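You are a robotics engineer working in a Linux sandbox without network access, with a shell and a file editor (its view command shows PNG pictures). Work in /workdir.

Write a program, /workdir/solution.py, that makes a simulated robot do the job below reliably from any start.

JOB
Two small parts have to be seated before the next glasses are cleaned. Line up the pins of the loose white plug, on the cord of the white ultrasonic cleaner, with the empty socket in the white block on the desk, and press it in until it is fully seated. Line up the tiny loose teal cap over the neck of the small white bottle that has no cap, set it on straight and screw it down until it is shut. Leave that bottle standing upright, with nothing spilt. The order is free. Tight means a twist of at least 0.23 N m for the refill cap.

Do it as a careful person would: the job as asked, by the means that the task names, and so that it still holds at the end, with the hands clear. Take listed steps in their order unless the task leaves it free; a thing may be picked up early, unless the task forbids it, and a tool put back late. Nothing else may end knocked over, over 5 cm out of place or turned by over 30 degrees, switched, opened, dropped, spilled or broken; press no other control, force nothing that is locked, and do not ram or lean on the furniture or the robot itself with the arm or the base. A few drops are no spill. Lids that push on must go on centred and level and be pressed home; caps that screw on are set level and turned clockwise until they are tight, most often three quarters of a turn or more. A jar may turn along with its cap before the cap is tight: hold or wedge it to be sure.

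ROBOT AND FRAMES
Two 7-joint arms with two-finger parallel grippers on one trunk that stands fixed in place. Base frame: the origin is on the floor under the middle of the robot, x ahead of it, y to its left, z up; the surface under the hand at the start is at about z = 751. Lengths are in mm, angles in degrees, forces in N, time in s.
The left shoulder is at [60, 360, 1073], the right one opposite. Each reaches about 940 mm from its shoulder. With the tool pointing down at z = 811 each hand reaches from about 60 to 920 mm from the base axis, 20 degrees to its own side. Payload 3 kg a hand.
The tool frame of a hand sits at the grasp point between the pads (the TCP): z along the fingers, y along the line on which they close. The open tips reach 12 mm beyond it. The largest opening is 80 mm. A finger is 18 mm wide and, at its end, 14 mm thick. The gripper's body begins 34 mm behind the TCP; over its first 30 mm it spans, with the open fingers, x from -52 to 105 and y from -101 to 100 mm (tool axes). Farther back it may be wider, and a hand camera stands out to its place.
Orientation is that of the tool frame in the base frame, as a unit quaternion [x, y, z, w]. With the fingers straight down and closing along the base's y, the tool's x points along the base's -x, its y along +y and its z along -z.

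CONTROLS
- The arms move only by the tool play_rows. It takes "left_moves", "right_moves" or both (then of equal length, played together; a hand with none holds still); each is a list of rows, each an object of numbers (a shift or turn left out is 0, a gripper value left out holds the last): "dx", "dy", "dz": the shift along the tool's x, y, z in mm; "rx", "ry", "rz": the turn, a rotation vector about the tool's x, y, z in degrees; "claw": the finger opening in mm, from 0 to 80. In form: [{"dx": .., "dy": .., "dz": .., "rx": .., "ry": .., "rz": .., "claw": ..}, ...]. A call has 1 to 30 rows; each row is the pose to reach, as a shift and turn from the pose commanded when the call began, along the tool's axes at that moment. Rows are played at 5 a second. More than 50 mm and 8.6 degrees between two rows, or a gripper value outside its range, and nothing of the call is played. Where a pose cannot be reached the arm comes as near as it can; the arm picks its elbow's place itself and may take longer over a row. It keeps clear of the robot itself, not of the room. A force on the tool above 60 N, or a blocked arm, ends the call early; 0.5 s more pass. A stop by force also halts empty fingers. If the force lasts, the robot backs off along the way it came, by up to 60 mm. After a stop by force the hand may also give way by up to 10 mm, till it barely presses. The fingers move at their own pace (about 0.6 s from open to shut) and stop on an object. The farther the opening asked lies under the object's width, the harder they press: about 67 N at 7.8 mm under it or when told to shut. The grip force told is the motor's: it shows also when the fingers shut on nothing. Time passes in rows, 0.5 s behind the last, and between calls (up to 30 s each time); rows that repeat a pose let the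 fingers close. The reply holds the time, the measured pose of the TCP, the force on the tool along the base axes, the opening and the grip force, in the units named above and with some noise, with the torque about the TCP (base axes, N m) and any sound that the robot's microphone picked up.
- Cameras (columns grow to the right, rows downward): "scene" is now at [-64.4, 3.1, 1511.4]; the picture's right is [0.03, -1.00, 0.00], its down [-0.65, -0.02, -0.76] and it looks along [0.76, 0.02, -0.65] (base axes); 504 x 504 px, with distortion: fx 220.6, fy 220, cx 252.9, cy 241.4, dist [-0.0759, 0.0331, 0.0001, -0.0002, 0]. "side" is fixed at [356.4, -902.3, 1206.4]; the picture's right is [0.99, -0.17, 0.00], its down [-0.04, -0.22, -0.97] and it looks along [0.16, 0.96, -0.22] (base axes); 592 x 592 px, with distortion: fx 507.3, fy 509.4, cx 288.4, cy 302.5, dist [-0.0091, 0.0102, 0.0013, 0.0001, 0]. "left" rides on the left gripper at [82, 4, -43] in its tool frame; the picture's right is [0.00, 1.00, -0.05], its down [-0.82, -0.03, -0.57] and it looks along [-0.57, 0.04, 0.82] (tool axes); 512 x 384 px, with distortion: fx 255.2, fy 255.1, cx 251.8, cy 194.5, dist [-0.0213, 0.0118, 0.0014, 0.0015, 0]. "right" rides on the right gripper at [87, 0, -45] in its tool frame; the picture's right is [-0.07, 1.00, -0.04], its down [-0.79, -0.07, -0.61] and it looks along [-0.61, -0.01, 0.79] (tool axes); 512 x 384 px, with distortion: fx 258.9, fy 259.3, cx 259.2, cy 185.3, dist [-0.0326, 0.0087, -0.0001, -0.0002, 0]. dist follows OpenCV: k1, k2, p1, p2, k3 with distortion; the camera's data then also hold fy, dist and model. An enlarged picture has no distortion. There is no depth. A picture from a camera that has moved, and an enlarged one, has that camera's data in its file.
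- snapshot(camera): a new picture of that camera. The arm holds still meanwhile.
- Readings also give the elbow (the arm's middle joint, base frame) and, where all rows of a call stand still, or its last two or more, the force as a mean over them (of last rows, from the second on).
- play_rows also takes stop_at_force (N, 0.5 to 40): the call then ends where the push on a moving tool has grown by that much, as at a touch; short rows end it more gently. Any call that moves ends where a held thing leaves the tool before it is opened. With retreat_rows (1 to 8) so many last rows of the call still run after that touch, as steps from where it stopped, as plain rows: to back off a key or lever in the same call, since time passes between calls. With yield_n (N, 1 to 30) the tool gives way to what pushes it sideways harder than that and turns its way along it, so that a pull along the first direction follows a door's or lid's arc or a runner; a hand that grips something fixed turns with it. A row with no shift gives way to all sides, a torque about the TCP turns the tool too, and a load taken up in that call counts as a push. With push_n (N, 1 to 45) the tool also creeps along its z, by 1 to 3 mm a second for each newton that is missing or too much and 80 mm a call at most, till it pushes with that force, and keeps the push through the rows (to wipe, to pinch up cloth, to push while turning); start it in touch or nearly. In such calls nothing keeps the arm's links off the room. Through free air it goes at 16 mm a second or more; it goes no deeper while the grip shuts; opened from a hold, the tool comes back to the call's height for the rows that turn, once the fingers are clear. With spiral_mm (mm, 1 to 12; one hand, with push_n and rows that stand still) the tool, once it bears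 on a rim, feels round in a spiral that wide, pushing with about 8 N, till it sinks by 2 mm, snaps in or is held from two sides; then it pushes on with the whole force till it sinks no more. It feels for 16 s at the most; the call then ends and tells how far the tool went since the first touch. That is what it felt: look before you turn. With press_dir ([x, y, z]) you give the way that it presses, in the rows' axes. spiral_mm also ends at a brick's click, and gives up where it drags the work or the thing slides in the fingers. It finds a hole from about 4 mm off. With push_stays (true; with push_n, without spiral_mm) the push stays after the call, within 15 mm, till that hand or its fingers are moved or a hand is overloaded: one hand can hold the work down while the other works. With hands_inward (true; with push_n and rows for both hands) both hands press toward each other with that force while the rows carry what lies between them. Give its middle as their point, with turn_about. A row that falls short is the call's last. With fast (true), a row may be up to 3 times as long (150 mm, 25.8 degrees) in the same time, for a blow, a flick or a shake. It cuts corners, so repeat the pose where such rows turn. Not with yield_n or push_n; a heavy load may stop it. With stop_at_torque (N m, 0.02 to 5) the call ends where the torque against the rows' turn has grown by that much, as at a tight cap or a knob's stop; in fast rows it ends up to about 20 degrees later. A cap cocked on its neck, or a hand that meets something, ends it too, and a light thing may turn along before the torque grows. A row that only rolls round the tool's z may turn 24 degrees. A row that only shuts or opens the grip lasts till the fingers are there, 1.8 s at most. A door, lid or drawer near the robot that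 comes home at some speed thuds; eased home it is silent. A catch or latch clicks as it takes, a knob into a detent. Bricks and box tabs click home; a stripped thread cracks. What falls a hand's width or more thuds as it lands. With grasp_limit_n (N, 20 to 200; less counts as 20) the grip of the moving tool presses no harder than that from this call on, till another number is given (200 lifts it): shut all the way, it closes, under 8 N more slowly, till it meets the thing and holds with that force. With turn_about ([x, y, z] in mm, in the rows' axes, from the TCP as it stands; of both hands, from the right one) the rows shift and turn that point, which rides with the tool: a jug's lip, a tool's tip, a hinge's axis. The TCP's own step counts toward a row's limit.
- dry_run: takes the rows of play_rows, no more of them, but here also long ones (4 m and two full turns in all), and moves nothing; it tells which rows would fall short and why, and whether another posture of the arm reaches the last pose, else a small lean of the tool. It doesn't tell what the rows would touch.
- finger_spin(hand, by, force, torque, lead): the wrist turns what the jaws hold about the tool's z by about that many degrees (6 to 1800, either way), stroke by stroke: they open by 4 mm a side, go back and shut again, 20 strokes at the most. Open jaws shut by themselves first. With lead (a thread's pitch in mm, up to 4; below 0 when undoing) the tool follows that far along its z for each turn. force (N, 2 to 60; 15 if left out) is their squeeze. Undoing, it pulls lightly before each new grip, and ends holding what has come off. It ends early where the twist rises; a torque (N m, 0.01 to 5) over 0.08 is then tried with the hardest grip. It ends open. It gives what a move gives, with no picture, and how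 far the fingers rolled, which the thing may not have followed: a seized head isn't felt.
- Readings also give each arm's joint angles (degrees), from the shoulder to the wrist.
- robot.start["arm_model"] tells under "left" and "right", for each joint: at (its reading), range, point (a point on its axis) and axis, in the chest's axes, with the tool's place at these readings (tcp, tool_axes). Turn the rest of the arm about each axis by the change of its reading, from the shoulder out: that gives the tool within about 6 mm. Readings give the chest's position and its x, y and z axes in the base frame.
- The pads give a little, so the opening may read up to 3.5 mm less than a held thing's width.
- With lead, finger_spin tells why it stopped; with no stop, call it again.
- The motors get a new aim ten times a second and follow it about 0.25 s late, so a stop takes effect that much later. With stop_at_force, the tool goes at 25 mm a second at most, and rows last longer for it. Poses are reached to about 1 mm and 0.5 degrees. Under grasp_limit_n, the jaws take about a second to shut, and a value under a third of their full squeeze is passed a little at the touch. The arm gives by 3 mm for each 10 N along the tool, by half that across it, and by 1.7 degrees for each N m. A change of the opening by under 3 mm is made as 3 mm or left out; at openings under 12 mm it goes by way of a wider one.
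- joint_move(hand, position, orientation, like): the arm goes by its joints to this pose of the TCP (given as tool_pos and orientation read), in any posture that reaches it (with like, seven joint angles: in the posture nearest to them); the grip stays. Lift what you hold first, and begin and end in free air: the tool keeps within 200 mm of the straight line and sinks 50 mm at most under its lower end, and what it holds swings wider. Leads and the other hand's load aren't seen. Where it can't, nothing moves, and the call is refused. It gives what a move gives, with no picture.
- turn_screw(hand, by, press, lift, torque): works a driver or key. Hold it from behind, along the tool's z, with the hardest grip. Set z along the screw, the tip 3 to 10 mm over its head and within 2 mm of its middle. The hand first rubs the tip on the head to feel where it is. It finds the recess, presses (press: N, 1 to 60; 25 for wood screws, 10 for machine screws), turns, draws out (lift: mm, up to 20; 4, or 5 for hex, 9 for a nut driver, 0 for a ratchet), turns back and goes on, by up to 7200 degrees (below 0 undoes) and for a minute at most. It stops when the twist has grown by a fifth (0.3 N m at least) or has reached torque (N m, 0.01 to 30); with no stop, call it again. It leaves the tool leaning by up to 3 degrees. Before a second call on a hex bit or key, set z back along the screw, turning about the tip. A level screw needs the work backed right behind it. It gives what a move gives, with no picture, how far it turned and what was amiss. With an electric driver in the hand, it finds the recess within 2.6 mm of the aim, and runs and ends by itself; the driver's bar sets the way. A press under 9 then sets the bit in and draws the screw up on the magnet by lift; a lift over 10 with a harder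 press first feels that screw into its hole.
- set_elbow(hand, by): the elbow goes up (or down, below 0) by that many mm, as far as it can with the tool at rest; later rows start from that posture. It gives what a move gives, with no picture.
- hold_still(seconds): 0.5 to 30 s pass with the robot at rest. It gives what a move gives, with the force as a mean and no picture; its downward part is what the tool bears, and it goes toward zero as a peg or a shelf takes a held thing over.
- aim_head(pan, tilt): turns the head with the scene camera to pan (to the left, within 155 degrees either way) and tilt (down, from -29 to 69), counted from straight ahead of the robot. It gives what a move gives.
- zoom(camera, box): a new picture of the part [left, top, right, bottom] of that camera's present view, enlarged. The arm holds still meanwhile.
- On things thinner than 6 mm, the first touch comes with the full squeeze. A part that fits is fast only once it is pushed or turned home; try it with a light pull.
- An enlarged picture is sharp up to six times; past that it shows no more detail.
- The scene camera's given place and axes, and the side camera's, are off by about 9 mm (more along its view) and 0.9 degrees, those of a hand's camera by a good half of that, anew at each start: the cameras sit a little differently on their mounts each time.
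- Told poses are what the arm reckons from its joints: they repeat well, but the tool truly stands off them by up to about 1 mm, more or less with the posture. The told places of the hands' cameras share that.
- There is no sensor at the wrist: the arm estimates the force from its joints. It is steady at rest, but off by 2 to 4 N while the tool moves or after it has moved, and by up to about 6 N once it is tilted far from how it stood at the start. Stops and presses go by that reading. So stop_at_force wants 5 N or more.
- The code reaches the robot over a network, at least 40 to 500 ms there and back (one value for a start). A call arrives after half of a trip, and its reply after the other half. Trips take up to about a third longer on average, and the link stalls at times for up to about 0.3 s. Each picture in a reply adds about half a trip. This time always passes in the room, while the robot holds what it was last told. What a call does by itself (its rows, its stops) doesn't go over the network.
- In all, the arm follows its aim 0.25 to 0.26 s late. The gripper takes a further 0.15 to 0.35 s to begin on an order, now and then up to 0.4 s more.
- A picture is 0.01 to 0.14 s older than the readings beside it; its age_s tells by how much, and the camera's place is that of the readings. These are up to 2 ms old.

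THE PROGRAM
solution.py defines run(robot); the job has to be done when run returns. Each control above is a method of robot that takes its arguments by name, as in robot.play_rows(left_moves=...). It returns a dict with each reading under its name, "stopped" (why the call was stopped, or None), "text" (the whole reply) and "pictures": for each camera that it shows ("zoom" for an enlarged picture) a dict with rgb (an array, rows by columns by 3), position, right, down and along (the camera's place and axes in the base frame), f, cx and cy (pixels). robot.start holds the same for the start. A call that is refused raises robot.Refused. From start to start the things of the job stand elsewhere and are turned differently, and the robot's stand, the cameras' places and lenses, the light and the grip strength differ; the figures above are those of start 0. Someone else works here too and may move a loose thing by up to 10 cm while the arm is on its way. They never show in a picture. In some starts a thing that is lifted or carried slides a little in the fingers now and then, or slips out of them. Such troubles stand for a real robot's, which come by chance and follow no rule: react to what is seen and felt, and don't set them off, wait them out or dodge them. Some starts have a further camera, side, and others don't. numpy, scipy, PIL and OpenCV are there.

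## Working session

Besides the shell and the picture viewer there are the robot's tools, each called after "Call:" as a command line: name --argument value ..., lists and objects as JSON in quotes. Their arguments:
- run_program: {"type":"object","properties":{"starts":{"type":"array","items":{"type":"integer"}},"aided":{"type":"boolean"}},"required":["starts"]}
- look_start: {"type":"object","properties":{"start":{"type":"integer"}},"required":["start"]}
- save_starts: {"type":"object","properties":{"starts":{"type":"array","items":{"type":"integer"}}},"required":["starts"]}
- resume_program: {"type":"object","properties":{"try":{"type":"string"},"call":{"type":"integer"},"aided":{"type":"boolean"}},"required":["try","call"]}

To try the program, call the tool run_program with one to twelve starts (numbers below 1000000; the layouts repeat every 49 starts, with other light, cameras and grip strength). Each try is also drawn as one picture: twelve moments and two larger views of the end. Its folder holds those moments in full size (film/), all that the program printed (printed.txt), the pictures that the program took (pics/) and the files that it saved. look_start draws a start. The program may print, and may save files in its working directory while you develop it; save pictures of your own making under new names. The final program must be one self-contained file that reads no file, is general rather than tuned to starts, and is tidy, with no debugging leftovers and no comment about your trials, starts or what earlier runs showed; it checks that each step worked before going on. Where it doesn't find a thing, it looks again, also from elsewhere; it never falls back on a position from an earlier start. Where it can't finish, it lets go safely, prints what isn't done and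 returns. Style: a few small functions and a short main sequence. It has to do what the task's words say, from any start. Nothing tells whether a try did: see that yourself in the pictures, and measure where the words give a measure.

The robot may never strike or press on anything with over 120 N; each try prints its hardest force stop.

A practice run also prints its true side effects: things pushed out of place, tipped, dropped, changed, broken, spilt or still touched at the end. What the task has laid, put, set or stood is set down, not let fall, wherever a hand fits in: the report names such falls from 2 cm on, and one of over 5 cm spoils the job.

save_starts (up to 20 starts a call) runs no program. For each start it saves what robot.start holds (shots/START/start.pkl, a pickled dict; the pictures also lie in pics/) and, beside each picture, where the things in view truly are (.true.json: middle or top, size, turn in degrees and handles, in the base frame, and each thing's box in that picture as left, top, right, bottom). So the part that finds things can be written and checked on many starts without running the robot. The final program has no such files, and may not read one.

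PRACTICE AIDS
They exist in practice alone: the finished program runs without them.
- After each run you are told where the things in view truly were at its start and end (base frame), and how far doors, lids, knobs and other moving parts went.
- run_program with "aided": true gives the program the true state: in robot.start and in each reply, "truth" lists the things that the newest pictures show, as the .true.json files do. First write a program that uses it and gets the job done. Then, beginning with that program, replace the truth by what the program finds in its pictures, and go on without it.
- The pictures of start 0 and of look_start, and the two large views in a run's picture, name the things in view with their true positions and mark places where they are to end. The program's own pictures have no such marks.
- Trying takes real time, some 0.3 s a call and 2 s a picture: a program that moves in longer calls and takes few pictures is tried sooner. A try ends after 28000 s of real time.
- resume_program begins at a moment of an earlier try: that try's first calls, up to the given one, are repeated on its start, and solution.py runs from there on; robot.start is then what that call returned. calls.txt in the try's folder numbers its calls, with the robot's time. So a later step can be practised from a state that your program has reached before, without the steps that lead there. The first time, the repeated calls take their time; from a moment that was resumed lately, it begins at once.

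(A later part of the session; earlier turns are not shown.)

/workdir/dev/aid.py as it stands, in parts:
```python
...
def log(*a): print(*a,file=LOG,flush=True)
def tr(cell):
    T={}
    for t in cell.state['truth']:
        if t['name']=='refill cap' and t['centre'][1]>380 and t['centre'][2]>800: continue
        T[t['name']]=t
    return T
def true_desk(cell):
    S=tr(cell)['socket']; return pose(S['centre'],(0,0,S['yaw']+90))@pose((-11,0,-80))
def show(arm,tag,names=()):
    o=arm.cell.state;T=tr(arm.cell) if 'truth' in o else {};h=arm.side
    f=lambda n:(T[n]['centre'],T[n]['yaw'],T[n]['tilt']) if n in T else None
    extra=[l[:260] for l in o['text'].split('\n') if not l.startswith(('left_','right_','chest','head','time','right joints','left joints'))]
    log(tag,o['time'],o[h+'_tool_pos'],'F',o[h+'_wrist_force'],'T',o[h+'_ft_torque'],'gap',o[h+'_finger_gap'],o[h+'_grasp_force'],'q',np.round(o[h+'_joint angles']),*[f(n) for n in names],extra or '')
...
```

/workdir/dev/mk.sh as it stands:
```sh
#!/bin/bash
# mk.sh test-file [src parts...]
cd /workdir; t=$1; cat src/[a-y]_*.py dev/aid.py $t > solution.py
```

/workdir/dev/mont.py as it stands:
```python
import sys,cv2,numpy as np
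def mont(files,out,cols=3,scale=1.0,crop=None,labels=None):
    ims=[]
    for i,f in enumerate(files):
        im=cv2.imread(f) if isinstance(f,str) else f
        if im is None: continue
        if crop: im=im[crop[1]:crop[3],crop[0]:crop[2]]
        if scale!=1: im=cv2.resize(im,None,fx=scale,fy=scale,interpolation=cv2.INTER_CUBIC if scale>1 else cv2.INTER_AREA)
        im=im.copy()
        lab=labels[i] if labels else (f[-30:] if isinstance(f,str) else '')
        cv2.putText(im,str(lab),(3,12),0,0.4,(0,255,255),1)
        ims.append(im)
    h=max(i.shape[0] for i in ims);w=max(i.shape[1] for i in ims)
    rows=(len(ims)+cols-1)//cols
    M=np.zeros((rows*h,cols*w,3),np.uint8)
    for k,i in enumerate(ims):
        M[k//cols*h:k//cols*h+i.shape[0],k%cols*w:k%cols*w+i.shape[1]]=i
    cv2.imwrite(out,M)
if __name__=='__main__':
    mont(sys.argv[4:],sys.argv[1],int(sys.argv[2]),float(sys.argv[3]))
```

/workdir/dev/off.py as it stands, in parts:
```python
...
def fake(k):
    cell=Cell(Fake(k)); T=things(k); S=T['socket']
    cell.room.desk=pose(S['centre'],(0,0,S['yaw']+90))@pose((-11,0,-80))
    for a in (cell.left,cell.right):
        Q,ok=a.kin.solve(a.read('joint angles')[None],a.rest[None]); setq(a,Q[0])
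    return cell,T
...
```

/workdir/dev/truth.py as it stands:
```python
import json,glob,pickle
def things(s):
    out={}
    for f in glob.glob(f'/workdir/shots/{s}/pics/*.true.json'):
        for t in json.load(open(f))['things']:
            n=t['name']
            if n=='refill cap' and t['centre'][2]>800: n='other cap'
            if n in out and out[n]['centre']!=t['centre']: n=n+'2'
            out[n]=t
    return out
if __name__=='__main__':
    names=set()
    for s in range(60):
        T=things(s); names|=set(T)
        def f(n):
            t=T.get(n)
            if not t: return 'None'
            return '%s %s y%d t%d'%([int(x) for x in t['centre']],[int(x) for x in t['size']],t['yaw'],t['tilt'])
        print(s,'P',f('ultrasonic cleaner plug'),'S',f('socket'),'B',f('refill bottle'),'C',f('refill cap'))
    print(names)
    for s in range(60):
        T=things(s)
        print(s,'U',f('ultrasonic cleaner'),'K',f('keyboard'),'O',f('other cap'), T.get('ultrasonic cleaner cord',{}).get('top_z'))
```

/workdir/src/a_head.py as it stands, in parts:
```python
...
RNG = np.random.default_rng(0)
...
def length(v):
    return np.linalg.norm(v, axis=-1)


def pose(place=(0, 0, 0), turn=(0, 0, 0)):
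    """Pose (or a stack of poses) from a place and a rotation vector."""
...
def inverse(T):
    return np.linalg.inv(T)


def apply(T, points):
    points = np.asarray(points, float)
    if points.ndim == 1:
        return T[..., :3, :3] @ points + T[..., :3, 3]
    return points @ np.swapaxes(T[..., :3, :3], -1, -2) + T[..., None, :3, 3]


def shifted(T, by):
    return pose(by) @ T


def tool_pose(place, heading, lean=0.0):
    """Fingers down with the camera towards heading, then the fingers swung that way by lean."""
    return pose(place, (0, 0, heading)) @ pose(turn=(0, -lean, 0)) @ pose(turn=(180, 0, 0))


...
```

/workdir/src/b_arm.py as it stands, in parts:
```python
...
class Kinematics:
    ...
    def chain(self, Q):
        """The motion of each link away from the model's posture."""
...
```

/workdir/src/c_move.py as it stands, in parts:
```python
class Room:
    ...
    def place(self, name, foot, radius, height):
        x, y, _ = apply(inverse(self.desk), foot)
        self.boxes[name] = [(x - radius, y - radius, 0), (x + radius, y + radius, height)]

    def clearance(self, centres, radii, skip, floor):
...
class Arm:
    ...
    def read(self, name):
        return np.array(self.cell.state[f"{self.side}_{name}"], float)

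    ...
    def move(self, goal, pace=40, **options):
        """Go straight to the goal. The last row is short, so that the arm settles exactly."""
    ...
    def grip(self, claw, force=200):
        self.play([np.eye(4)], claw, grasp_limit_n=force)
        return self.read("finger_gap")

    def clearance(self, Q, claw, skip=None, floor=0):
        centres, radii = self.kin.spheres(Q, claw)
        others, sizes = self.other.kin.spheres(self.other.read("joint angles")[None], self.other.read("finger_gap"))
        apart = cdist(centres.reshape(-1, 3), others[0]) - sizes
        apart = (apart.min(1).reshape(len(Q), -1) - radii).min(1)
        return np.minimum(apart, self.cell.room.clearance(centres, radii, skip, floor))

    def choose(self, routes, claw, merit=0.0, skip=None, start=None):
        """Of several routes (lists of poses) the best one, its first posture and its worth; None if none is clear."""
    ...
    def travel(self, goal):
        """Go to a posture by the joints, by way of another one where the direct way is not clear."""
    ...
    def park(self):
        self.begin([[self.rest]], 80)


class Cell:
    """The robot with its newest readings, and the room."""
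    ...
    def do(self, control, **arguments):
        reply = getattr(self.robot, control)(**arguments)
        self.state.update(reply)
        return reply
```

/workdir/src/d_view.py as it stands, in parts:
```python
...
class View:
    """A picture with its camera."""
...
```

```bash
cd /workdir && cat > /tmp/t.py <<'E'
exec(open('dev/off.py').read())
L=[]
for k in range(60):
    cell,T=fake(k); desk=cell.room.desk
    L.append((round(float(length(apply(desk,(-17,0,82))-cell.right.kin.points[1]))),round(float(length(apply(desk,(-17,0,82))-cell.left.kin.points[1]))),k,desk[:3,3].round().tolist(),T['socket']['yaw']+90))
for l in sorted(L)[::-1][:16]: print(l)
for k in range(11): print(L[k],L[k+49])
kin=cell.right.kin
Q=RNG.uniform(kin.low,kin.high,(200000,7)); Q[:,3]=RNG.uniform(6,50,len(Q))
d=length((kin.chain(Q)[:,6]@kin.tool)[:,:3,3]-kin.points[1]); i=np.argsort(-d)[:5]; print(d[i],Q[i])
for k in (23,40,14,48,9):
    cell,T=fake(k); desk=cell.room.desk; print(k,desk[:3,3])
    seat=desk@pose((0,0,80))@np.array([[0,0,-1,0],[-1,0,0,0],[0,1,0,0],[0,0,0,1.]])
    a=cell.right
    for phi in (0,10,20,28,35,42,50):
      o=[]
      for back in (17,22,27,32,37,45):
        G=tool_pose((0,2,back),90,-phi)
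        ch=a.choose([[seat@pose((0,0,60))@G,seat@G]],40,skip='block')
        o.append('%.1f(%4d)'%(ch[2],ch[1][4]) if ch else '    -    ')
      print('  ',phi,*o)
E
python3 /tmp/t.py
```

```text
(951, 1060, 40, [973.0, -152.0, 750.0], 0.0)
(951, 990, 23, [941.0, -50.0, 739.0], 5.0)
(942, 1010, 48, [947.0, -92.0, 748.0], 4.0)
(939, 1048, 58, [961.0, -150.0, 754.0], 2.0)
(939, 1048, 9, [961.0, -150.0, 754.0], 2.0)
(933, 1065, 54, [962.0, -184.0, 756.0], 0.0)
(932, 1065, 5, [962.0, -184.0, 756.0], 0.0)
(929, 988, 14, [926.0, -77.0, 741.0], 6.0)
(920, 998, 25, [927.0, -104.0, 751.0], 1.0)
(920, 962, 57, [911.0, -53.0, 752.0], 7.0)
(920, 962, 8, [911.0, -53.0, 752.0], 7.0)
(918, 1099, 39, [957.0, -254.0, 751.0], -4.0)
(909, 983, 28, [910.0, -97.0, 739.0], 3.0)
(908, 969, 46, [906.0, -79.0, 749.0], 4.0)
(902, 1056, 26, [933.0, -210.0, 749.0], -3.0)
(902, 1007, 12, [919.0, -140.0, 755.0], 0.0)
(810, 972, 0, [834.0, -199.0, 751.0], 4.0) (810, 972, 49, [834.0, -199.0, 751.0], 4.0)
(820, 1010, 1, [850.0, -240.0, 744.0], 2.0) (820, 1010, 50, [850.0, -240.0, 744.0], 2.0)
(787, 918, 2, [795.0, -154.0, 741.0], 2.0) (787, 918, 51, [795.0, -154.0, 741.0], 2.0)
(832, 936, 3, [838.0, -127.0, 747.0], 2.0) (832, 936, 52, [838.0, -127.0, 747.0], 2.0)
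(873, 1000, 4, [891.0, -167.0, 744.0], -2.0) (873, 1000, 53, [891.0, -167.0, 744.0], -2.0)
(932, 1065, 5, [962.0, -184.0, 756.0], 0.0) (933, 1065, 54, [962.0, -184.0, 756.0], 0.0)
(770, 938, 6, [788.0, -202.0, 744.0], -6.0) (770, 938, 55, [788.0, -202.0, 744.0], -6.0)
(774, 961, 7, [801.0, -227.0, 752.0], -5.0) (774, 962, 56, [801.0, -227.0, 752.0], -5.0)
(920, 962, 8, [911.0, -53.0, 752.0], 7.0) (920, 962, 57, [911.0, -53.0, 752.0], 7.0)
(939, 1048, 9, [961.0, -150.0, 754.0], 2.0) (939, 1048, 58, [961.0, -150.0, 754.0], 2.0)
(772, 938, 10, [790.0, -198.0, 744.0], 0.0) (772, 939, 59, [790.0, -198.0, 744.0], 0.0)
[944.24 944.2  944.18 944.17 944.16] [[-141.79  -54.88  153.15   26.48    3.49   11.28   42.59]
 [ -40.75   83.43 -118.3    27.28    3.17   10.49 -145.14]
 [  -1.74  -29.32  123.83   27.1     5.64   11.45  -97.68]
 [ -27.69   36.29  -55.36   26.97   -6.11   10.03  -66.46]
 [ 135.34  -42.71   18.3    25.78    7.05   10.94   24.19]]
23 [941.04 -49.96 739.  ]
   0     -         -     1.0(-149) 1.3(-148) 1.3(-148) 1.3(-137)
   10     -         -         -     1.2(-149) 1.4(-144) 1.4(-145)
   20     -         -         -     1.0(-145) 1.3(-141) 1.5(-142)
   28     -         -     1.1(  -8) 1.3( -36) 1.4( -36) 1.6(-123)
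   35     -         -     1.4( -12) 1.6( -33) 1.7( -32) 1.8( -29)
   42     -         -     1.4( -18) 1.7( -18) 1.8( -18) 1.8( -18)
   50     -         -         -         -     1.8( -20) 1.9( -20)
40 [ 973. -152.  750.]
   0     -         -     1.1(-151) 1.1(-150) 1.3(-139) 1.4(-139)
   10     -         -         -     1.2(-148) 1.3(-148) 1.4(-143)
   20     -         -         -     0.9(-146) 1.3(-145) 1.5(-142)
   28     -         -     1.2( -15) 1.4( -33) 1.5( -12) 1.6(-126)
   35     -         -     1.5( -13) 1.7( -13) 1.8( -13) 1.8( -12)
   42     -         -     1.6( -18) 1.8( -18) 1.9( -18) 1.9( -18)
   50     -         -         -         -     1.9( -19) 1.9( -19)
14 [926.06 -77.15 741.  ]
   0 1.3(-142) 1.4(-142) 1.4(-143) 1.5(-143) 1.5(-143) 1.5(-143)
   10 1.3(-145) 1.4(-146) 1.4(-145) 1.4(-145) 1.4(-146) 1.4(-144)
   20 1.3(-147) 1.4(-146) 1.4(-146) 1.3(-147) 1.3(-148) 1.2(-148)
   28 1.4(-129) 1.5(-133) 1.5(-134) 1.5(-136) 1.5(-137) 1.5(-138)
   35 1.8( -11) 1.7(  12) 1.7(  11) 1.7(  11) 1.6(  11) 1.6(-120)
   42 1.9( -18) 1.8(  12) 1.8(  12) 1.8(  11) 1.8(  11) 1.8(  11)
   50 1.9( -19) 1.9( -20) 1.9( -20) 1.9( -20) 1.9( -20) 1.9( -20)
48 [947.03 -91.77 748.  ]
   0 1.1(-151) 1.1(-139) 1.2(-140) 1.3(-140) 1.4(-140) 1.5(-141)
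   10     -     1.1(-149) 1.2(-149) 1.3(-143) 1.4(-143) 1.5(-143)
   20     -     0.8(-152) 1.2(-146) 1.4(-144) 1.5(-143) 1.5(-143)
   28 1.2( -11) 1.3( -35) 1.4(  -9) 1.5(-125) 1.6(-127) 1.6(-132)
   35 1.5( -13) 1.6( -13) 1.7( -34) 1.8( -12) 1.8(  12) 1.7(  12)
   42 1.5( -18) 1.7( -18) 1.9( -18) 1.9( -18) 1.8( -18) 1.8(  12)
   50     -         -     1.8( -20) 1.9( -20) 1.9( -20) 1.9( -20)
9 [ 961.01 -150.38  754.  ]
   0 1.1(-143) 1.2(-143) 1.3(-144) 1.4(-144) 1.4(-144) 1.5(-142)
   10     -     1.1(-147) 1.3(-147) 1.3(-147) 1.3(-148) 1.3(-146)
   20     -     1.0(-149) 1.3(-147) 1.3(-147) 1.3(-147) 1.2(-149)
   28 1.4( -14) 1.4( -13) 1.4(-129) 1.5(-132) 1.6(-134) 1.5(-136)
   35 1.6( -13) 1.8( -13) 1.8( -13) 1.8(  12) 1.7(  12) 1.7(  11)
   42 1.7( -18) 1.9( -18) 1.9( -18) 1.9( -18) 1.9(  13) 1.9(  13)
   50     -     1.8( -19) 1.9(  -1) 1.9(   0) 1.9(   0) 1.9(   0)
```

```bash
cd /workdir && cat > dev/t_help.py <<'E'
def run(robot):
    cell=Cell(robot); T=tr(cell); desk=cell.room.desk=true_desk(cell); a=cell.right
    cell.room.place('bottle',T['refill bottle']['centre'],22,107)
    N=['ultrasonic cleaner plug']
    for arm in (cell.left,cell.right): arm.move(arm.rest)
    cell.do('aim_head',pan=0,tilt=45)
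    sc=View(cell.do('snapshot',camera='scene')['pictures']['scene'])
    d=apply(inverse(sc.pose),apply(desk,(-130,150,0))); u=sc.middle+sc.focal*d[:2]/d[2]; r=210*sc.focal/d[2]
    def shot(): cell.do('zoom',camera='scene',box=[int(v) for v in (*(u-r),*(u+r))])
    shot()
    for rnd,stage in enumerate([(-230,100),(-220,20)]):
        p=tr(cell)[N[0]]
        P=pose(p['centre'],(0,0,p['yaw']))@pose(turn=(min(29,p['tilt']),0,0))@pose((0,0,-2.5))
        c=apply(P,(0,0,12)); cl=apply(inverse(desk),c)
        nat=np.degrees(np.arctan2(stage[1]-292,stage[0]+165)-np.arctan2(cl[1]-292,cl[0]+165))
        if rnd: nat=(80-(p['yaw']-T['socket']['yaw']-180)+180)%360-180
        R=[];M=[];D=[]
        for mis in (0,15,-15,30,-30,45,-45):
          for h in (90,-90):
            for lean in (0,20,35,45,55):
              for roll in (0,10):
                g=tool_pose(c+[0,0,2],p['yaw']+h+mis,lean)@pose(turn=(0,0,roll))@pose((0,0,-6))
                for f in (0.4,1):
                  e=pose(apply(desk,(*stage,cl[2])),(0,0,nat*f))@shifted(g,-c)
                  R.append([g@pose((0,0,-90)),g,shifted(g,(0,0,5)),shifted(e,(0,0,20)),e,e@pose((0,0,-90))]); M.append(-(mis/45)**2+f*.5); D.append((mis,lean,roll,nat*f))
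        t=time.time()
        chs=[(ch[2],arm,ch) for arm in (cell.right,cell.left) if (ch:=arm.choose(R,56,M))]
        if not chs: log('none'); return
        _,a,ch=max(chs,key=lambda x:x[0]); r=ch[0]; rr=r; r=210*sc.focal/d[2]
        log('plan',time.time()-t,a.side,ch[1:],D[np.argmin([abs(np.array(x)-rr).sum() for x in R])])
        a.grip(56); a.travel(ch[1]); show(a,'travel',N)
        a.move(rr[1],20); show(a,'down',N); log(a.clearance(a.read('joint angles')[None],56)); cell.do('snapshot',camera=a.side)
        a.grip(0,40); show(a,'grip',N)
        for g in rr[2:5]: a.move(g,20); show(a,'mv',N)
        a.grip(60); show(a,'open',N)
        a.move(rr[5],20); show(a,'up',N); a.park(); shot(); show(a,'park',N)
E
dev/mk.sh dev/t_help.py
```

```text
(no output)
```

Call:
run_program --starts '[45,23,28,33]' --aided true

```text
start 45: the program crashed; ended at 12 s after 6 calls; force stops 0; side effects: none; picture: runs/014_start45/film.png
truly, at the start (base frame, mm): ultrasonic cleaner plug middle [830.0, -94.0, 760.0], turned 70.0 degrees; socket middle [829.0, -242.0, 819.0], turned -87.0 degrees; refill bottle middle [404.0, 141.0, 791.0], turned 60.0 degrees; keyboard middle [813.0, 52.0, 1028.0], turned -86.0 degrees; cleaner lid middle [625.0, 143.0, 832.0], turned to -0.0 degrees (shut 0.0, open 98.0); cleaner start button middle [566.0, 81.0, 823.0], slid to -0.0 (shut 0.0, open 2.0); ultrasonic cleaner middle [614.0, 143.0, 781.0], turned -87.0 degrees; lens brush middle [684.0, 306.0, 747.0], turned -61.0 degrees; refill cap middle [543.0, 453.0, 840.0], turned -33.0 degrees; reading glasses middle [760.0, 50.0, 764.0], turned -79.0 degrees; refill cap middle [454.0, -149.0, 746.0], turned -80.0 degrees; computer power button middle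 [929.0, 220.0, 885.0], slid to -0.0 (shut 0.0, open 2.0); reading glasses right temple middle [838.0, 134.0, 763.0], turned to 0.0 degrees (shut 88.0, open 0.0); empty refill bottle middle [543.0, 453.0, 792.0], turned -33.0 degrees
truly, at the end (base frame, mm): ultrasonic cleaner plug middle [830.0, -94.0, 760.0], turned 70.0 degrees; socket middle [829.0, -242.0, 819.0], turned -87.0 degrees; refill bottle middle [404.0, 141.0, 791.0], turned 60.0 degrees; refill cap middle [543.0, 453.0, 840.0], turned -33.0 degrees; measuring jug middle [391.0, 518.0, 811.0], turned -87.0 degrees; empty refill bottle middle [543.0, 453.0, 792.0], turned -33.0 degrees
truly, parts that move: cleaner lid turns from 0 (shut) to 98 (open) degrees: -0 at the start, -0 to -0 on the way, -0 at the end; cleaner start button slides from 0 (shut) to 2 (open) mm: -0 at the start, -0 to -0 on the way, -0 at the end; computer power button slides from 0 (shut) to 2 (open) mm: -0 at the start, -0 to -0 on the way, -0 at the end; reading glasses right temple turns from 88 (shut) to 0 (open) degrees: 0 at the start, 0 to 0 on the way, 0 at the end
Traceback (most recent call last):
  File "solution.py", line 337, in run
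    a.grip(56); a.travel(ch[1]); show(a,'travel',N)
                ~~~~~~~~^^^^^^^
  File "solution.py", line 242, in travel
    raise Failed("the arm has no clear way")
<run_path>.Failed: the arm has no clear way

start 23: the program ran to its end; ended at 76 s after 38 calls; force stops 0; side effects: none; picture: runs/014_start23/film.png
truly, at the start (base frame, mm): ultrasonic cleaner plug middle [866.0, 54.0, 760.0], turned -35.0 degrees; socket middle [952.0, -49.0, 819.0], turned -85.0 degrees; refill bottle middle [497.0, 328.0, 791.0], turned -36.0 degrees; keyboard middle [927.0, 296.0, 1027.0], turned -86.0 degrees; cleaner start button middle [678.0, 265.0, 823.0], slid to -0.0 (shut 0.0, open 2.0); cleaner lid middle [734.0, 330.0, 832.0], turned to -0.0 degrees (shut 0.0, open 98.0); refill cap middle [564.0, 40.0, 746.0], turned -80.0 degrees; ultrasonic cleaner middle [723.0, 329.0, 781.0], turned -85.0 degrees; refill cap middle [653.0, 616.0, 840.0], turned -48.0 degrees
truly, at the end (base frame, mm): ultrasonic cleaner plug middle [722.0, -60.0, 759.0], turned -148.0 degrees; socket middle [952.0, -49.0, 819.0], turned -85.0 degrees; refill bottle middle [497.0, 328.0, 791.0], turned -36.0 degrees
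truly, parts that move: cleaner start button slides from 0 (shut) to 2 (open) mm: -0 at the start, -0 to -0 on the way, -0 at the end; cleaner lid turns from 0 (shut) to 98 (open) degrees: -0 at the start, -0 to -0 on the way, -0 at the end; reading glasses left temple turns from 84 (shut) to 0 (open) degrees: 0 at the start, 0 to 0 on the way, 0 at the end; reading glasses right temple turns from 88 (shut) to 0 (open) degrees: 0 at the start, 0 to 0 on the way, 0 at the end; top pedestal drawer slides from 0 (shut) to 455 (open) mm: 0 at the start, 0 to 0 on the way, 0 at the end; middle pedestal drawer slides from 0 (shut) to 455 (open) mm: 0 at the start, 0 to 0 on the way, 0 at the end

start 28: the program ran to its end; ended at 43 s after 22 calls; force stops 0; side effects: bath tipped; picture: runs/014_start28/film.png
truly, at the start (base frame, mm): ultrasonic cleaner plug middle [786.0, 75.0, 760.0], turned -25.0 degrees; socket middle [921.0, -96.0, 819.0], turned -87.0 degrees; refill bottle middle [417.0, -42.0, 791.0], turned 52.0 degrees; keyboard middle [912.0, 216.0, 1028.0], turned -92.0 degrees; cleaner start button middle [659.0, 227.0, 823.0], slid to -0.0 (shut 0.0, open 2.0); cleaner lid middle [717.0, 290.0, 832.0], turned to -0.0 degrees (shut 0.0, open 98.0); monitor power button middle [993.0, 408.0, 1114.0], slid to -0.0 (shut 0.0, open 2.0); ultrasonic cleaner middle [706.0, 289.0, 781.0], turned -87.0 degrees
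truly, at the end (base frame, mm): ultrasonic cleaner plug middle [613.0, 457.0, 763.0], turned 175.0 degrees; socket middle [921.0, -96.0, 819.0], turned -87.0 degrees; refill bottle middle [417.0, -42.0, 791.0], turned 52.0 degrees; ultrasonic cleaner cord middle [662.0, 430.0, 897.0]; cleaner start button middle [703.0, 421.0, 903.0], slid to -0.0 (shut 0.0, open 2.0); refill cap middle [631.0, 584.0, 840.0], turned -100.0 degrees; measuring jug middle [483.0, 665.0, 811.0], turned -87.0 degrees
truly, parts that move: cleaner start button slides from 0 (shut) to 2 (open) mm: -0 at the start, -0 to -0 on the way, -0 at the end; cleaner lid turns from 0 (shut) to 98 (open) degrees: -0 at the start, -0 to -0 on the way, -0 at the end; monitor power button slides from 0 (shut) to 2 (open) mm: -0 at the start, -0 to -0 on the way, -0 at the end; reading glasses left temple turns from 84 (shut) to 0 (open) degrees: 0 at the start, 0 to 0 on the way, 0 at the end; reading glasses right temple turns from 88 (shut) to 0 (open) degrees: 0 at the start, 0 to 0 on the way, 0 at the end; top pedestal drawer slides from 0 (shut) to 455 (open) mm: 0 at the start, 0 to 0 on the way, 0 at the end

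start 33: the program crashed; ended at 13 s after 6 calls; force stops 0; side effects: none; picture: runs/014_start33/film.png
truly, at the start (base frame, mm): ultrasonic cleaner plug middle [861.0, 45.0, 763.0], turned -115.0 degrees; socket middle [830.0, -145.0, 820.0], turned -90.0 degrees; refill bottle middle [387.0, 273.0, 792.0], turned 150.0 degrees; cleaner lid middle [647.0, 251.0, 833.0], turned to -0.0 degrees (shut 0.0, open 98.0); cleaner start button middle [585.0, 192.0, 824.0], slid to -0.0 (shut 0.0, open 2.0); keyboard middle [825.0, 180.0, 1029.0], turned -88.0 degrees; ultrasonic cleaner middle [636.0, 251.0, 783.0], turned -90.0 degrees; refill cap middle [591.0, 545.0, 841.0], turned -145.0 degrees; ultrasonic cleaner cord middle [724.0, 69.0, 802.0]; empty refill bottle middle [591.0, 545.0, 794.0], turned -145.0 degrees; reading glasses middle [777.0, 151.0, 763.0], turned -87.0 degrees; lens brush middle [726.0, 482.0, 748.0], turned -11.0 degrees; computer mouse middle [1016.0, 20.0, 1036.0], turned -126.0 degrees
truly, at the end (base frame, mm): ultrasonic cleaner plug middle [861.0, 45.0, 763.0], turned -115.0 degrees; socket middle [830.0, -145.0, 820.0], turned -90.0 degrees; refill bottle middle [387.0, 273.0, 792.0], turned 150.0 degrees; refill cap middle [591.0, 545.0, 841.0], turned -145.0 degrees; measuring jug middle [429.0, 675.0, 813.0], turned -97.0 degrees
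truly, parts that move: cleaner lid turns from 0 (shut) to 98 (open) degrees: -0 at the start, -0 to -0 on the way, -0 at the end; cleaner start button slides from 0 (shut) to 2 (open) mm: -0 at the start, -0 to -0 on the way, -0 at the end
Traceback (most recent call last):
  File "solution.py", line 337, in run
    a.grip(56); a.travel(ch[1]); show(a,'travel',N)
                ~~~~~~~~^^^^^^^
  File "solution.py", line 242, in travel
    raise Failed("the arm has no clear way")
<run_path>.Failed: the arm has no clear way
```

```bash
cd /workdir && for d in runs/014*; do echo $d; sed -E 's/F \[[^]]*\] T \[[^]]*\]//' $d/log.txt; done; python3 dev/mont.py /tmp/a.png 5 0.7 $(for d in runs/014*; do ls $d/pics/*.png | tail -n +6; done)
```

```text
runs/014_start23
plan 7.958326816558838 left (array([ 23.37,  58.4 ,   8.1 ,  70.07, -70.07,  43.14, -78.28]), np.float64(1.6527681182897092)) (-30, 45, 0, np.float64(-46.30857437953918))
travel 19.0 [801.7, 21.6, 838.5]  gap 55.9 0.0 q [ 24.  58.   7.  70. -69.  43. -78.] ([866.0, 54.0, 760.0], -35.0, 25) 
down 20.8 [860.4, 49.9, 775.1]  gap 55.9 0.1 q [ 22.  79.   8.  43. -65.  43. -90.] ([866.0, 55.0, 760.0], -35.0, 25) 
[28.89]
grip 22.6 [860.4, 49.0, 774.6]  gap 36.1 37.0 q [ 22.  79.   8.  43. -65.  43. -89.] ([877.0, 58.0, 760.0], -62.0, 26) 
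mv 23.5 [859.7, 49.3, 779.8]  gap 36.1 36.9 q [ 22.  78.   8.  45. -65.  43. -89.] ([877.0, 58.0, 765.0], -62.0, 26) 
mv 26.1 [699.0, 31.2, 794.4]  gap 36.1 37.2 q [  16.   50.    7.   89. -136.    6.  -48.] ([717.0, 25.0, 780.0], -108.0, 26) 
mv 27.1 [699.2, 31.7, 775.1]  gap 36.1 37.1 q [  16.   52.    8.   88. -137.    6.  -47.] ([717.0, 25.0, 761.0], -108.0, 26) 
open 28.2 [699.3, 31.7, 775.1]  gap 60.0 0.1 q [  16.   52.    8.   88. -137.    6.  -47.] ([716.0, 25.0, 760.0], -84.0, 25) 
up 30.0 [639.7, 54.1, 838.2]  gap 60.0 0.0 q [  13.   36.   12.  107. -142.    9.  -42.] ([716.0, 25.0, 760.0], -84.0, 25) 
park 39.0 [399.7, 480.2, 1200.2]  gap 60.0 0.1 q [ -8. -37.  -8. 134.  -5.  82. -14.] ([716.0, 25.0, 760.0], -84.0, 25) ['5.08 times; it has an f, cx and cy of its own']
plan 11.763840913772583 left (array([21.87, 46.61,  7.14, 79.39, -6.39, 54.39, 26.52]), np.float64(2.420419819643439)) (0, 0, 10, -101.0)
travel 56.9 [711.5, 25.3, 866.6]  gap 56.1 0.1 q [23. 46.  6. 80. -5. 54. 26.] ([716.0, 25.0, 760.0], -84.0, 25) 
down 59.4 [711.9, 23.6, 776.8]  gap 56.1 0.0 q [23. 56.  5. 77. -6. 47. 26.] ([716.0, 25.0, 760.0], -84.0, 25) 
[45.79]
grip 61.3 [712.7, 23.6, 776.4]  gap 36.8 38.7 q [23. 56.  5. 77. -6. 48. 26.] ([715.0, 23.0, 760.0], -89.0, 25) 
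mv 62.3 [712.0, 24.6, 782.0]  gap 36.8 38.8 q [23. 55.  5. 78. -6. 48. 26.] ([714.0, 24.0, 766.0], -89.0, 25) 
mv 65.6 [719.2, -49.2, 796.2]  gap 37.0 39.3 q [ 19.  66.  22.  58. -23.  60. -64.] ([719.0, -51.0, 780.0], 170.0, 25) 
mv 66.6 [720.6, -49.0, 777.0]  gap 37.0 39.2 q [ 20.  68.  21.  56. -23.  59. -65.] ([720.0, -51.0, 761.0], 170.0, 25) 
open 67.7 [720.8, -49.0, 777.0]  gap 60.0 0.1 q [ 20.  68.  21.  56. -23.  59. -65.] ([722.0, -60.0, 759.0], -148.0, 25) 
up 69.5 [720.3, -49.1, 866.7]  gap 60.0 0.2 q [ 19.  59.  23.  60. -22.  64. -64.] ([722.0, -60.0, 759.0], -148.0, 25) 
park 75.7 [399.7, 479.6, 1199.9]  gap 60.0 0.2 q [ -9. -36.  -7. 134.  -4.  82. -15.] ([722.0, -60.0, 759.0], -148.0, 25) ['5.08 times; it has an f, cx and cy of its own']
runs/014_start28
plan 10.23167872428894 left (array([ 37.21,  65.82,  -7.88,  50.16, -28.84,  72.3 , -80.47]), np.float64(2.340900482231028)) (0, 35, 10, np.float64(-40.99126623874639))
travel 24.3 [761.1, 21.5, 848.5]  gap 56.0 0.1 q [ 37.  66.  -8.  50. -29.  72. -81.] ([786.0, 75.0, 760.0], -25.0, 25) 
down 26.3 [783.9, 68.2, 778.8]  gap 56.0 0.1 q [ 33.  72.  -8.  49. -30.  65. -80.] ([784.0, 75.0, 761.0], -25.0, 28) 
[40.84]
grip 28.6 [783.7, 67.8, 778.9]  gap 38.4 24.4 q [ 33.  72.  -8.  49. -30.  66. -80.] ([787.0, 74.0, 760.0], -26.0, 26) 
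mv 29.5 [782.7, 68.6, 779.1]  gap 38.2 23.8 q [ 33.  72.  -8.  49. -30.  66. -81.] ([786.0, 75.0, 760.0], -26.0, 26) 
mv 31.9 [671.3, -9.9, 793.7]  gap 35.6 24.3 q [ 42.  47.  -9.  95. -52.  30. -85.] ([680.0, -6.0, 774.0], -75.0, 36) 
mv 33.1 [672.4, -10.8, 781.6]  gap 35.6 23.5 q [ 42.  49.  -9.  94. -53.  30. -84.] ([681.0, -7.0, 762.0], -74.0, 36) 
open 35.2 [672.5, -11.4, 783.0]  gap 59.6 0.2 q [ 42.  49.  -9.  94. -53.  30. -84.] ([702.0, 6.0, 763.0], -96.0, 10) 
up 37.2 [623.9, -29.0, 841.8]  gap 59.6 0.2 q [ 45.  38.  -8. 104. -53.  33. -82.] ([655.0, 21.0, 790.0], -140.0, 65) 
park 42.7 [399.5, 480.1, 1200.4]  gap 59.6 0.0 q [ -8. -37.  -8. 134.  -5.  82. -14.] ([612.0, 457.0, 763.0], 174.0, 56) ['5.45 times; it has an f, cx and cy of its own']
none
runs/014_start33
plan 7.385046005249023 right (array([  45.91,   61.12,  -25.35,   77.43,  -24.85,    5.83, -110.25]), np.float64(0.6081488240754209)) (30, 45, 10, np.float64(-82.45964766576924))
runs/014_start45
plan 7.5634496212005615 right (array([ 51.01,  53.9 , -34.09,  91.93, -38.46,  14.66, -88.56]), np.float64(1.620920831531564)) (0, 45, 0, np.float64(-71.00473686623226))
```

View /tmp/a.png

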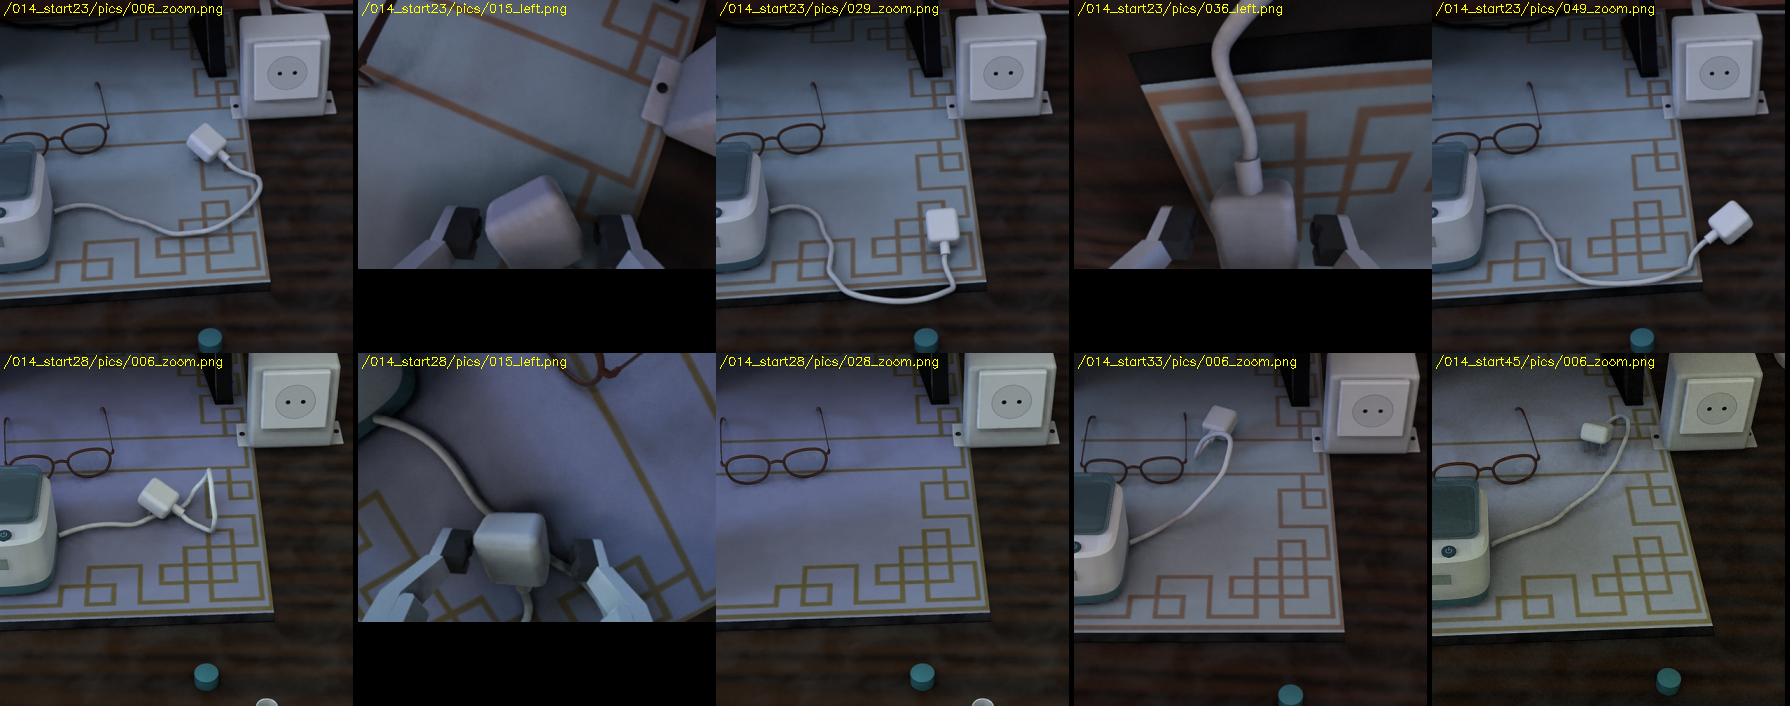

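```bash
cd /workdir && ls runs/014_start28/film; python3 dev/mont.py /tmp/a.png 4 0.75 $(ls runs/014_start28/film/* | tail -n 9 | head -8)
```

```text
00_0s.png
01_5s.png
02_5s.png
03_7s.png
04_16s.png
05_22s.png
06_22s.png
07_29s.png
08_35s.png
09_41s.png
10_41s.png
11_43s.png
```

View /tmp/a.png

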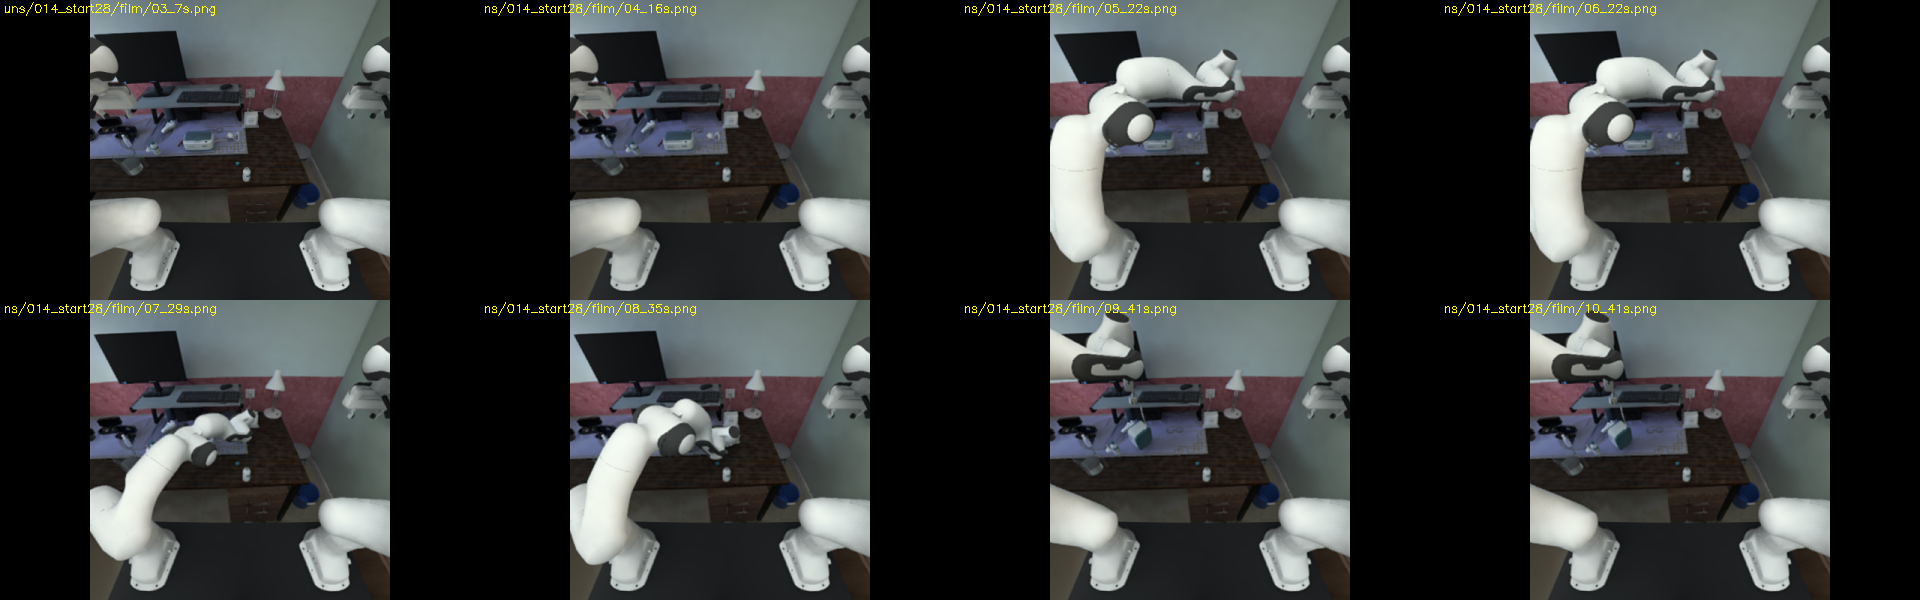

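```bash
cd /workdir && cat > /tmp/t.py <<'E'
exec(open('dev/off.py').read())
cell,T=fake(0); H=cell.right.kin.hand; print(H[20:22])
def sp(T,claw):
    h=np.array([(0,s*(claw/2+o),z,r) for s in(-1,1) for o,z,r in((7,3,10),(11,-12,11),(16,-26,13))]+list(H)); return apply(T,h[:,:3]),h[:,3]
for pitch,hh in ((0,62),(8,55),(15,50),(25,42)):
    a,ra=sp(tool_pose((-4,0,hh),0,90-pitch),44)
    print('pitch',pitch,hh,'floor',(a[:,2]-ra).min().round())
    print('     az',*['%4d'%z for z in range(0,181,15)])
    for lean in (-70,-55,-45,-30,-15,0,15,30,45,60,75,90):
        o=[]
        for az in range(0,181,15):
            b,rb=sp(tool_pose((0,0,107),az,lean),36); o.append('%4d'%(cdist(a,b)-ra[:,None]-rb).min())
        print('%7d'%lean,*o)
E
python3 /tmp/t.py
```

```text
[[ 96.09   0.26 -57.46  22.  ]
 [ 60.     0.   -78.    16.  ]]
pitch 0 62 floor 6.0
     az    0   15   30   45   60   75   90  105  120  135  150  165  180
    -70   24   24   24   26   22   14   12   -8  -23  -27  -30  -32  -31
    -55   23   23   24   25   25   20    5   -9  -33  -39  -47  -39  -45
    -45   23   23   23   24   20   12   -2  -17  -25  -36  -43  -41  -44
    -30   18   15   12   11   10    0  -15  -30  -32  -32  -28  -24  -23
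    -15    1   -1   -2    0    2  -13  -29  -40  -24  -16   -9  -11  -19
      0  -13  -18  -15   -8  -10  -26  -41  -27  -11    0    3   -6  -11
     15  -24  -29  -19  -16  -23  -39  -29  -13    1   14    5   -5  -10
     30  -24  -27  -28  -32  -32  -31  -16    0   14   21   12    5    3
     45  -44  -40  -43  -36  -25  -17   -3   11   24   25   23   23   22
     60  -38  -34  -31  -23  -21   -9    8   23   25   25   24   23   23
     75  -38  -38  -33  -29  -22   -6    6   10   15   20   25   24   24
     90  -66  -44  -36  -31  -25  -17  -13   -3    2    8   15   22   25
pitch 8 55 floor 7.0
     az    0   15   30   45   60   75   90  105  120  135  150  165  180
    -70   30   29   29   26   19   10    8   -4  -23  -26  -34  -34  -36
    -55   30   29   25   21   15    9    3   -8  -34  -39  -44  -35  -41
    -45   21   18   15   11    7    3   -2  -13  -23  -36  -35  -34  -48
    -30    5    2    0   -1   -2   -3  -14  -26  -36  -31  -33  -29  -32
    -15  -10  -14  -15  -13   -8  -16  -27  -37  -33  -22  -18  -13  -14
      0  -24  -31  -27  -17  -18  -29  -36  -29  -19   -8   -1   -5   -8
     15  -24  -30  -22  -21  -32  -38  -28  -16   -5    4    8    1   -1
     30  -32  -29  -33  -31  -37  -27  -15   -3    7   17   10    5    3
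     45  -41  -35  -35  -27  -23  -14   -2    8   18   23   19   17   16
     60  -27  -23  -21  -22  -24   -7    9   17   24   25   29   29   30
     75  -40  -36  -27  -26  -21   -3    2    6   16   24   29   29   30
     90  -94  -55  -46  -39  -26  -17  -18   -6    4   10   17   24   31
pitch 15 50 floor 9.0
     az    0   15   30   45   60   75   90  105  120  135  150  165  180
    -70   33   30   27   23   14    5    3   -9  -21  -30  -38  -34  -38
    -55   19   17   14   10    5    0   -5  -12  -34  -38  -40  -32  -38
    -45    9    7    4    0   -3   -7  -10  -13  -22  -41  -35  -35  -52
    -30   -5   -8  -11  -12  -13  -13  -15  -23  -28  -36  -36  -30  -41
    -15  -19  -24  -25  -23  -18  -18  -27  -33  -32  -31  -26  -21  -22
      0  -27  -33  -30  -21  -22  -30  -36  -31  -23  -18  -12   -8   -8
     15  -22  -21  -26  -31  -32  -34  -28  -19  -10   -4    0    3    2
     30  -33  -30  -36  -36  -29  -23  -15   -6    1    8   12    8    7
     45  -29  -26  -27  -24  -18  -10   -3    5   13   19   16   14   14
     60  -26  -23  -22  -30  -20   -7    8   13   19   23   27   27   27
     75  -54  -37  -28  -31  -22  -12   -2    1   11   23   26   29   33
     90 -104  -62  -55  -49  -34  -21  -22  -11    2   12   19   26   32
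pitch 25 42 floor 12.0
     az    0   15   30   45   60   75   90  105  120  135  150  165  180
    -70   15   13   12    9    6    0   -6  -22  -33  -39  -40  -44  -66
    -55    2    1    0   -2   -5   -8  -12  -16  -35  -36  -33  -29  -43
    -45   -5   -6   -8  -10  -13  -15  -17  -19  -23  -47  -33  -35  -51
    -30  -15  -17  -18  -19  -20  -20  -19  -19  -22  -24  -29  -37  -57
    -15  -19  -20  -21  -20  -19  -23  -27  -30  -32  -32  -33  -36  -37
      0  -26  -26  -26  -26  -30  -33  -34  -33  -30  -27  -26  -26  -26
     15  -37  -36  -34  -31  -32  -30  -27  -24  -20  -16  -14  -13  -13
     30  -31  -30  -28  -24  -23  -20  -16  -12   -8   -4   -2   -1   -1
     45  -19  -18  -20  -20  -17  -13   -4    0    3    6    9   10   10
     60  -31  -28  -30  -25  -25  -18    0    6   11   15   18   20   21
     75  -84  -53  -41  -46  -36  -24   -8   -4    4   14   19   20   22
     90  -91  -64  -60  -64  -45  -29  -28  -17   -4   12   18   20   22
```

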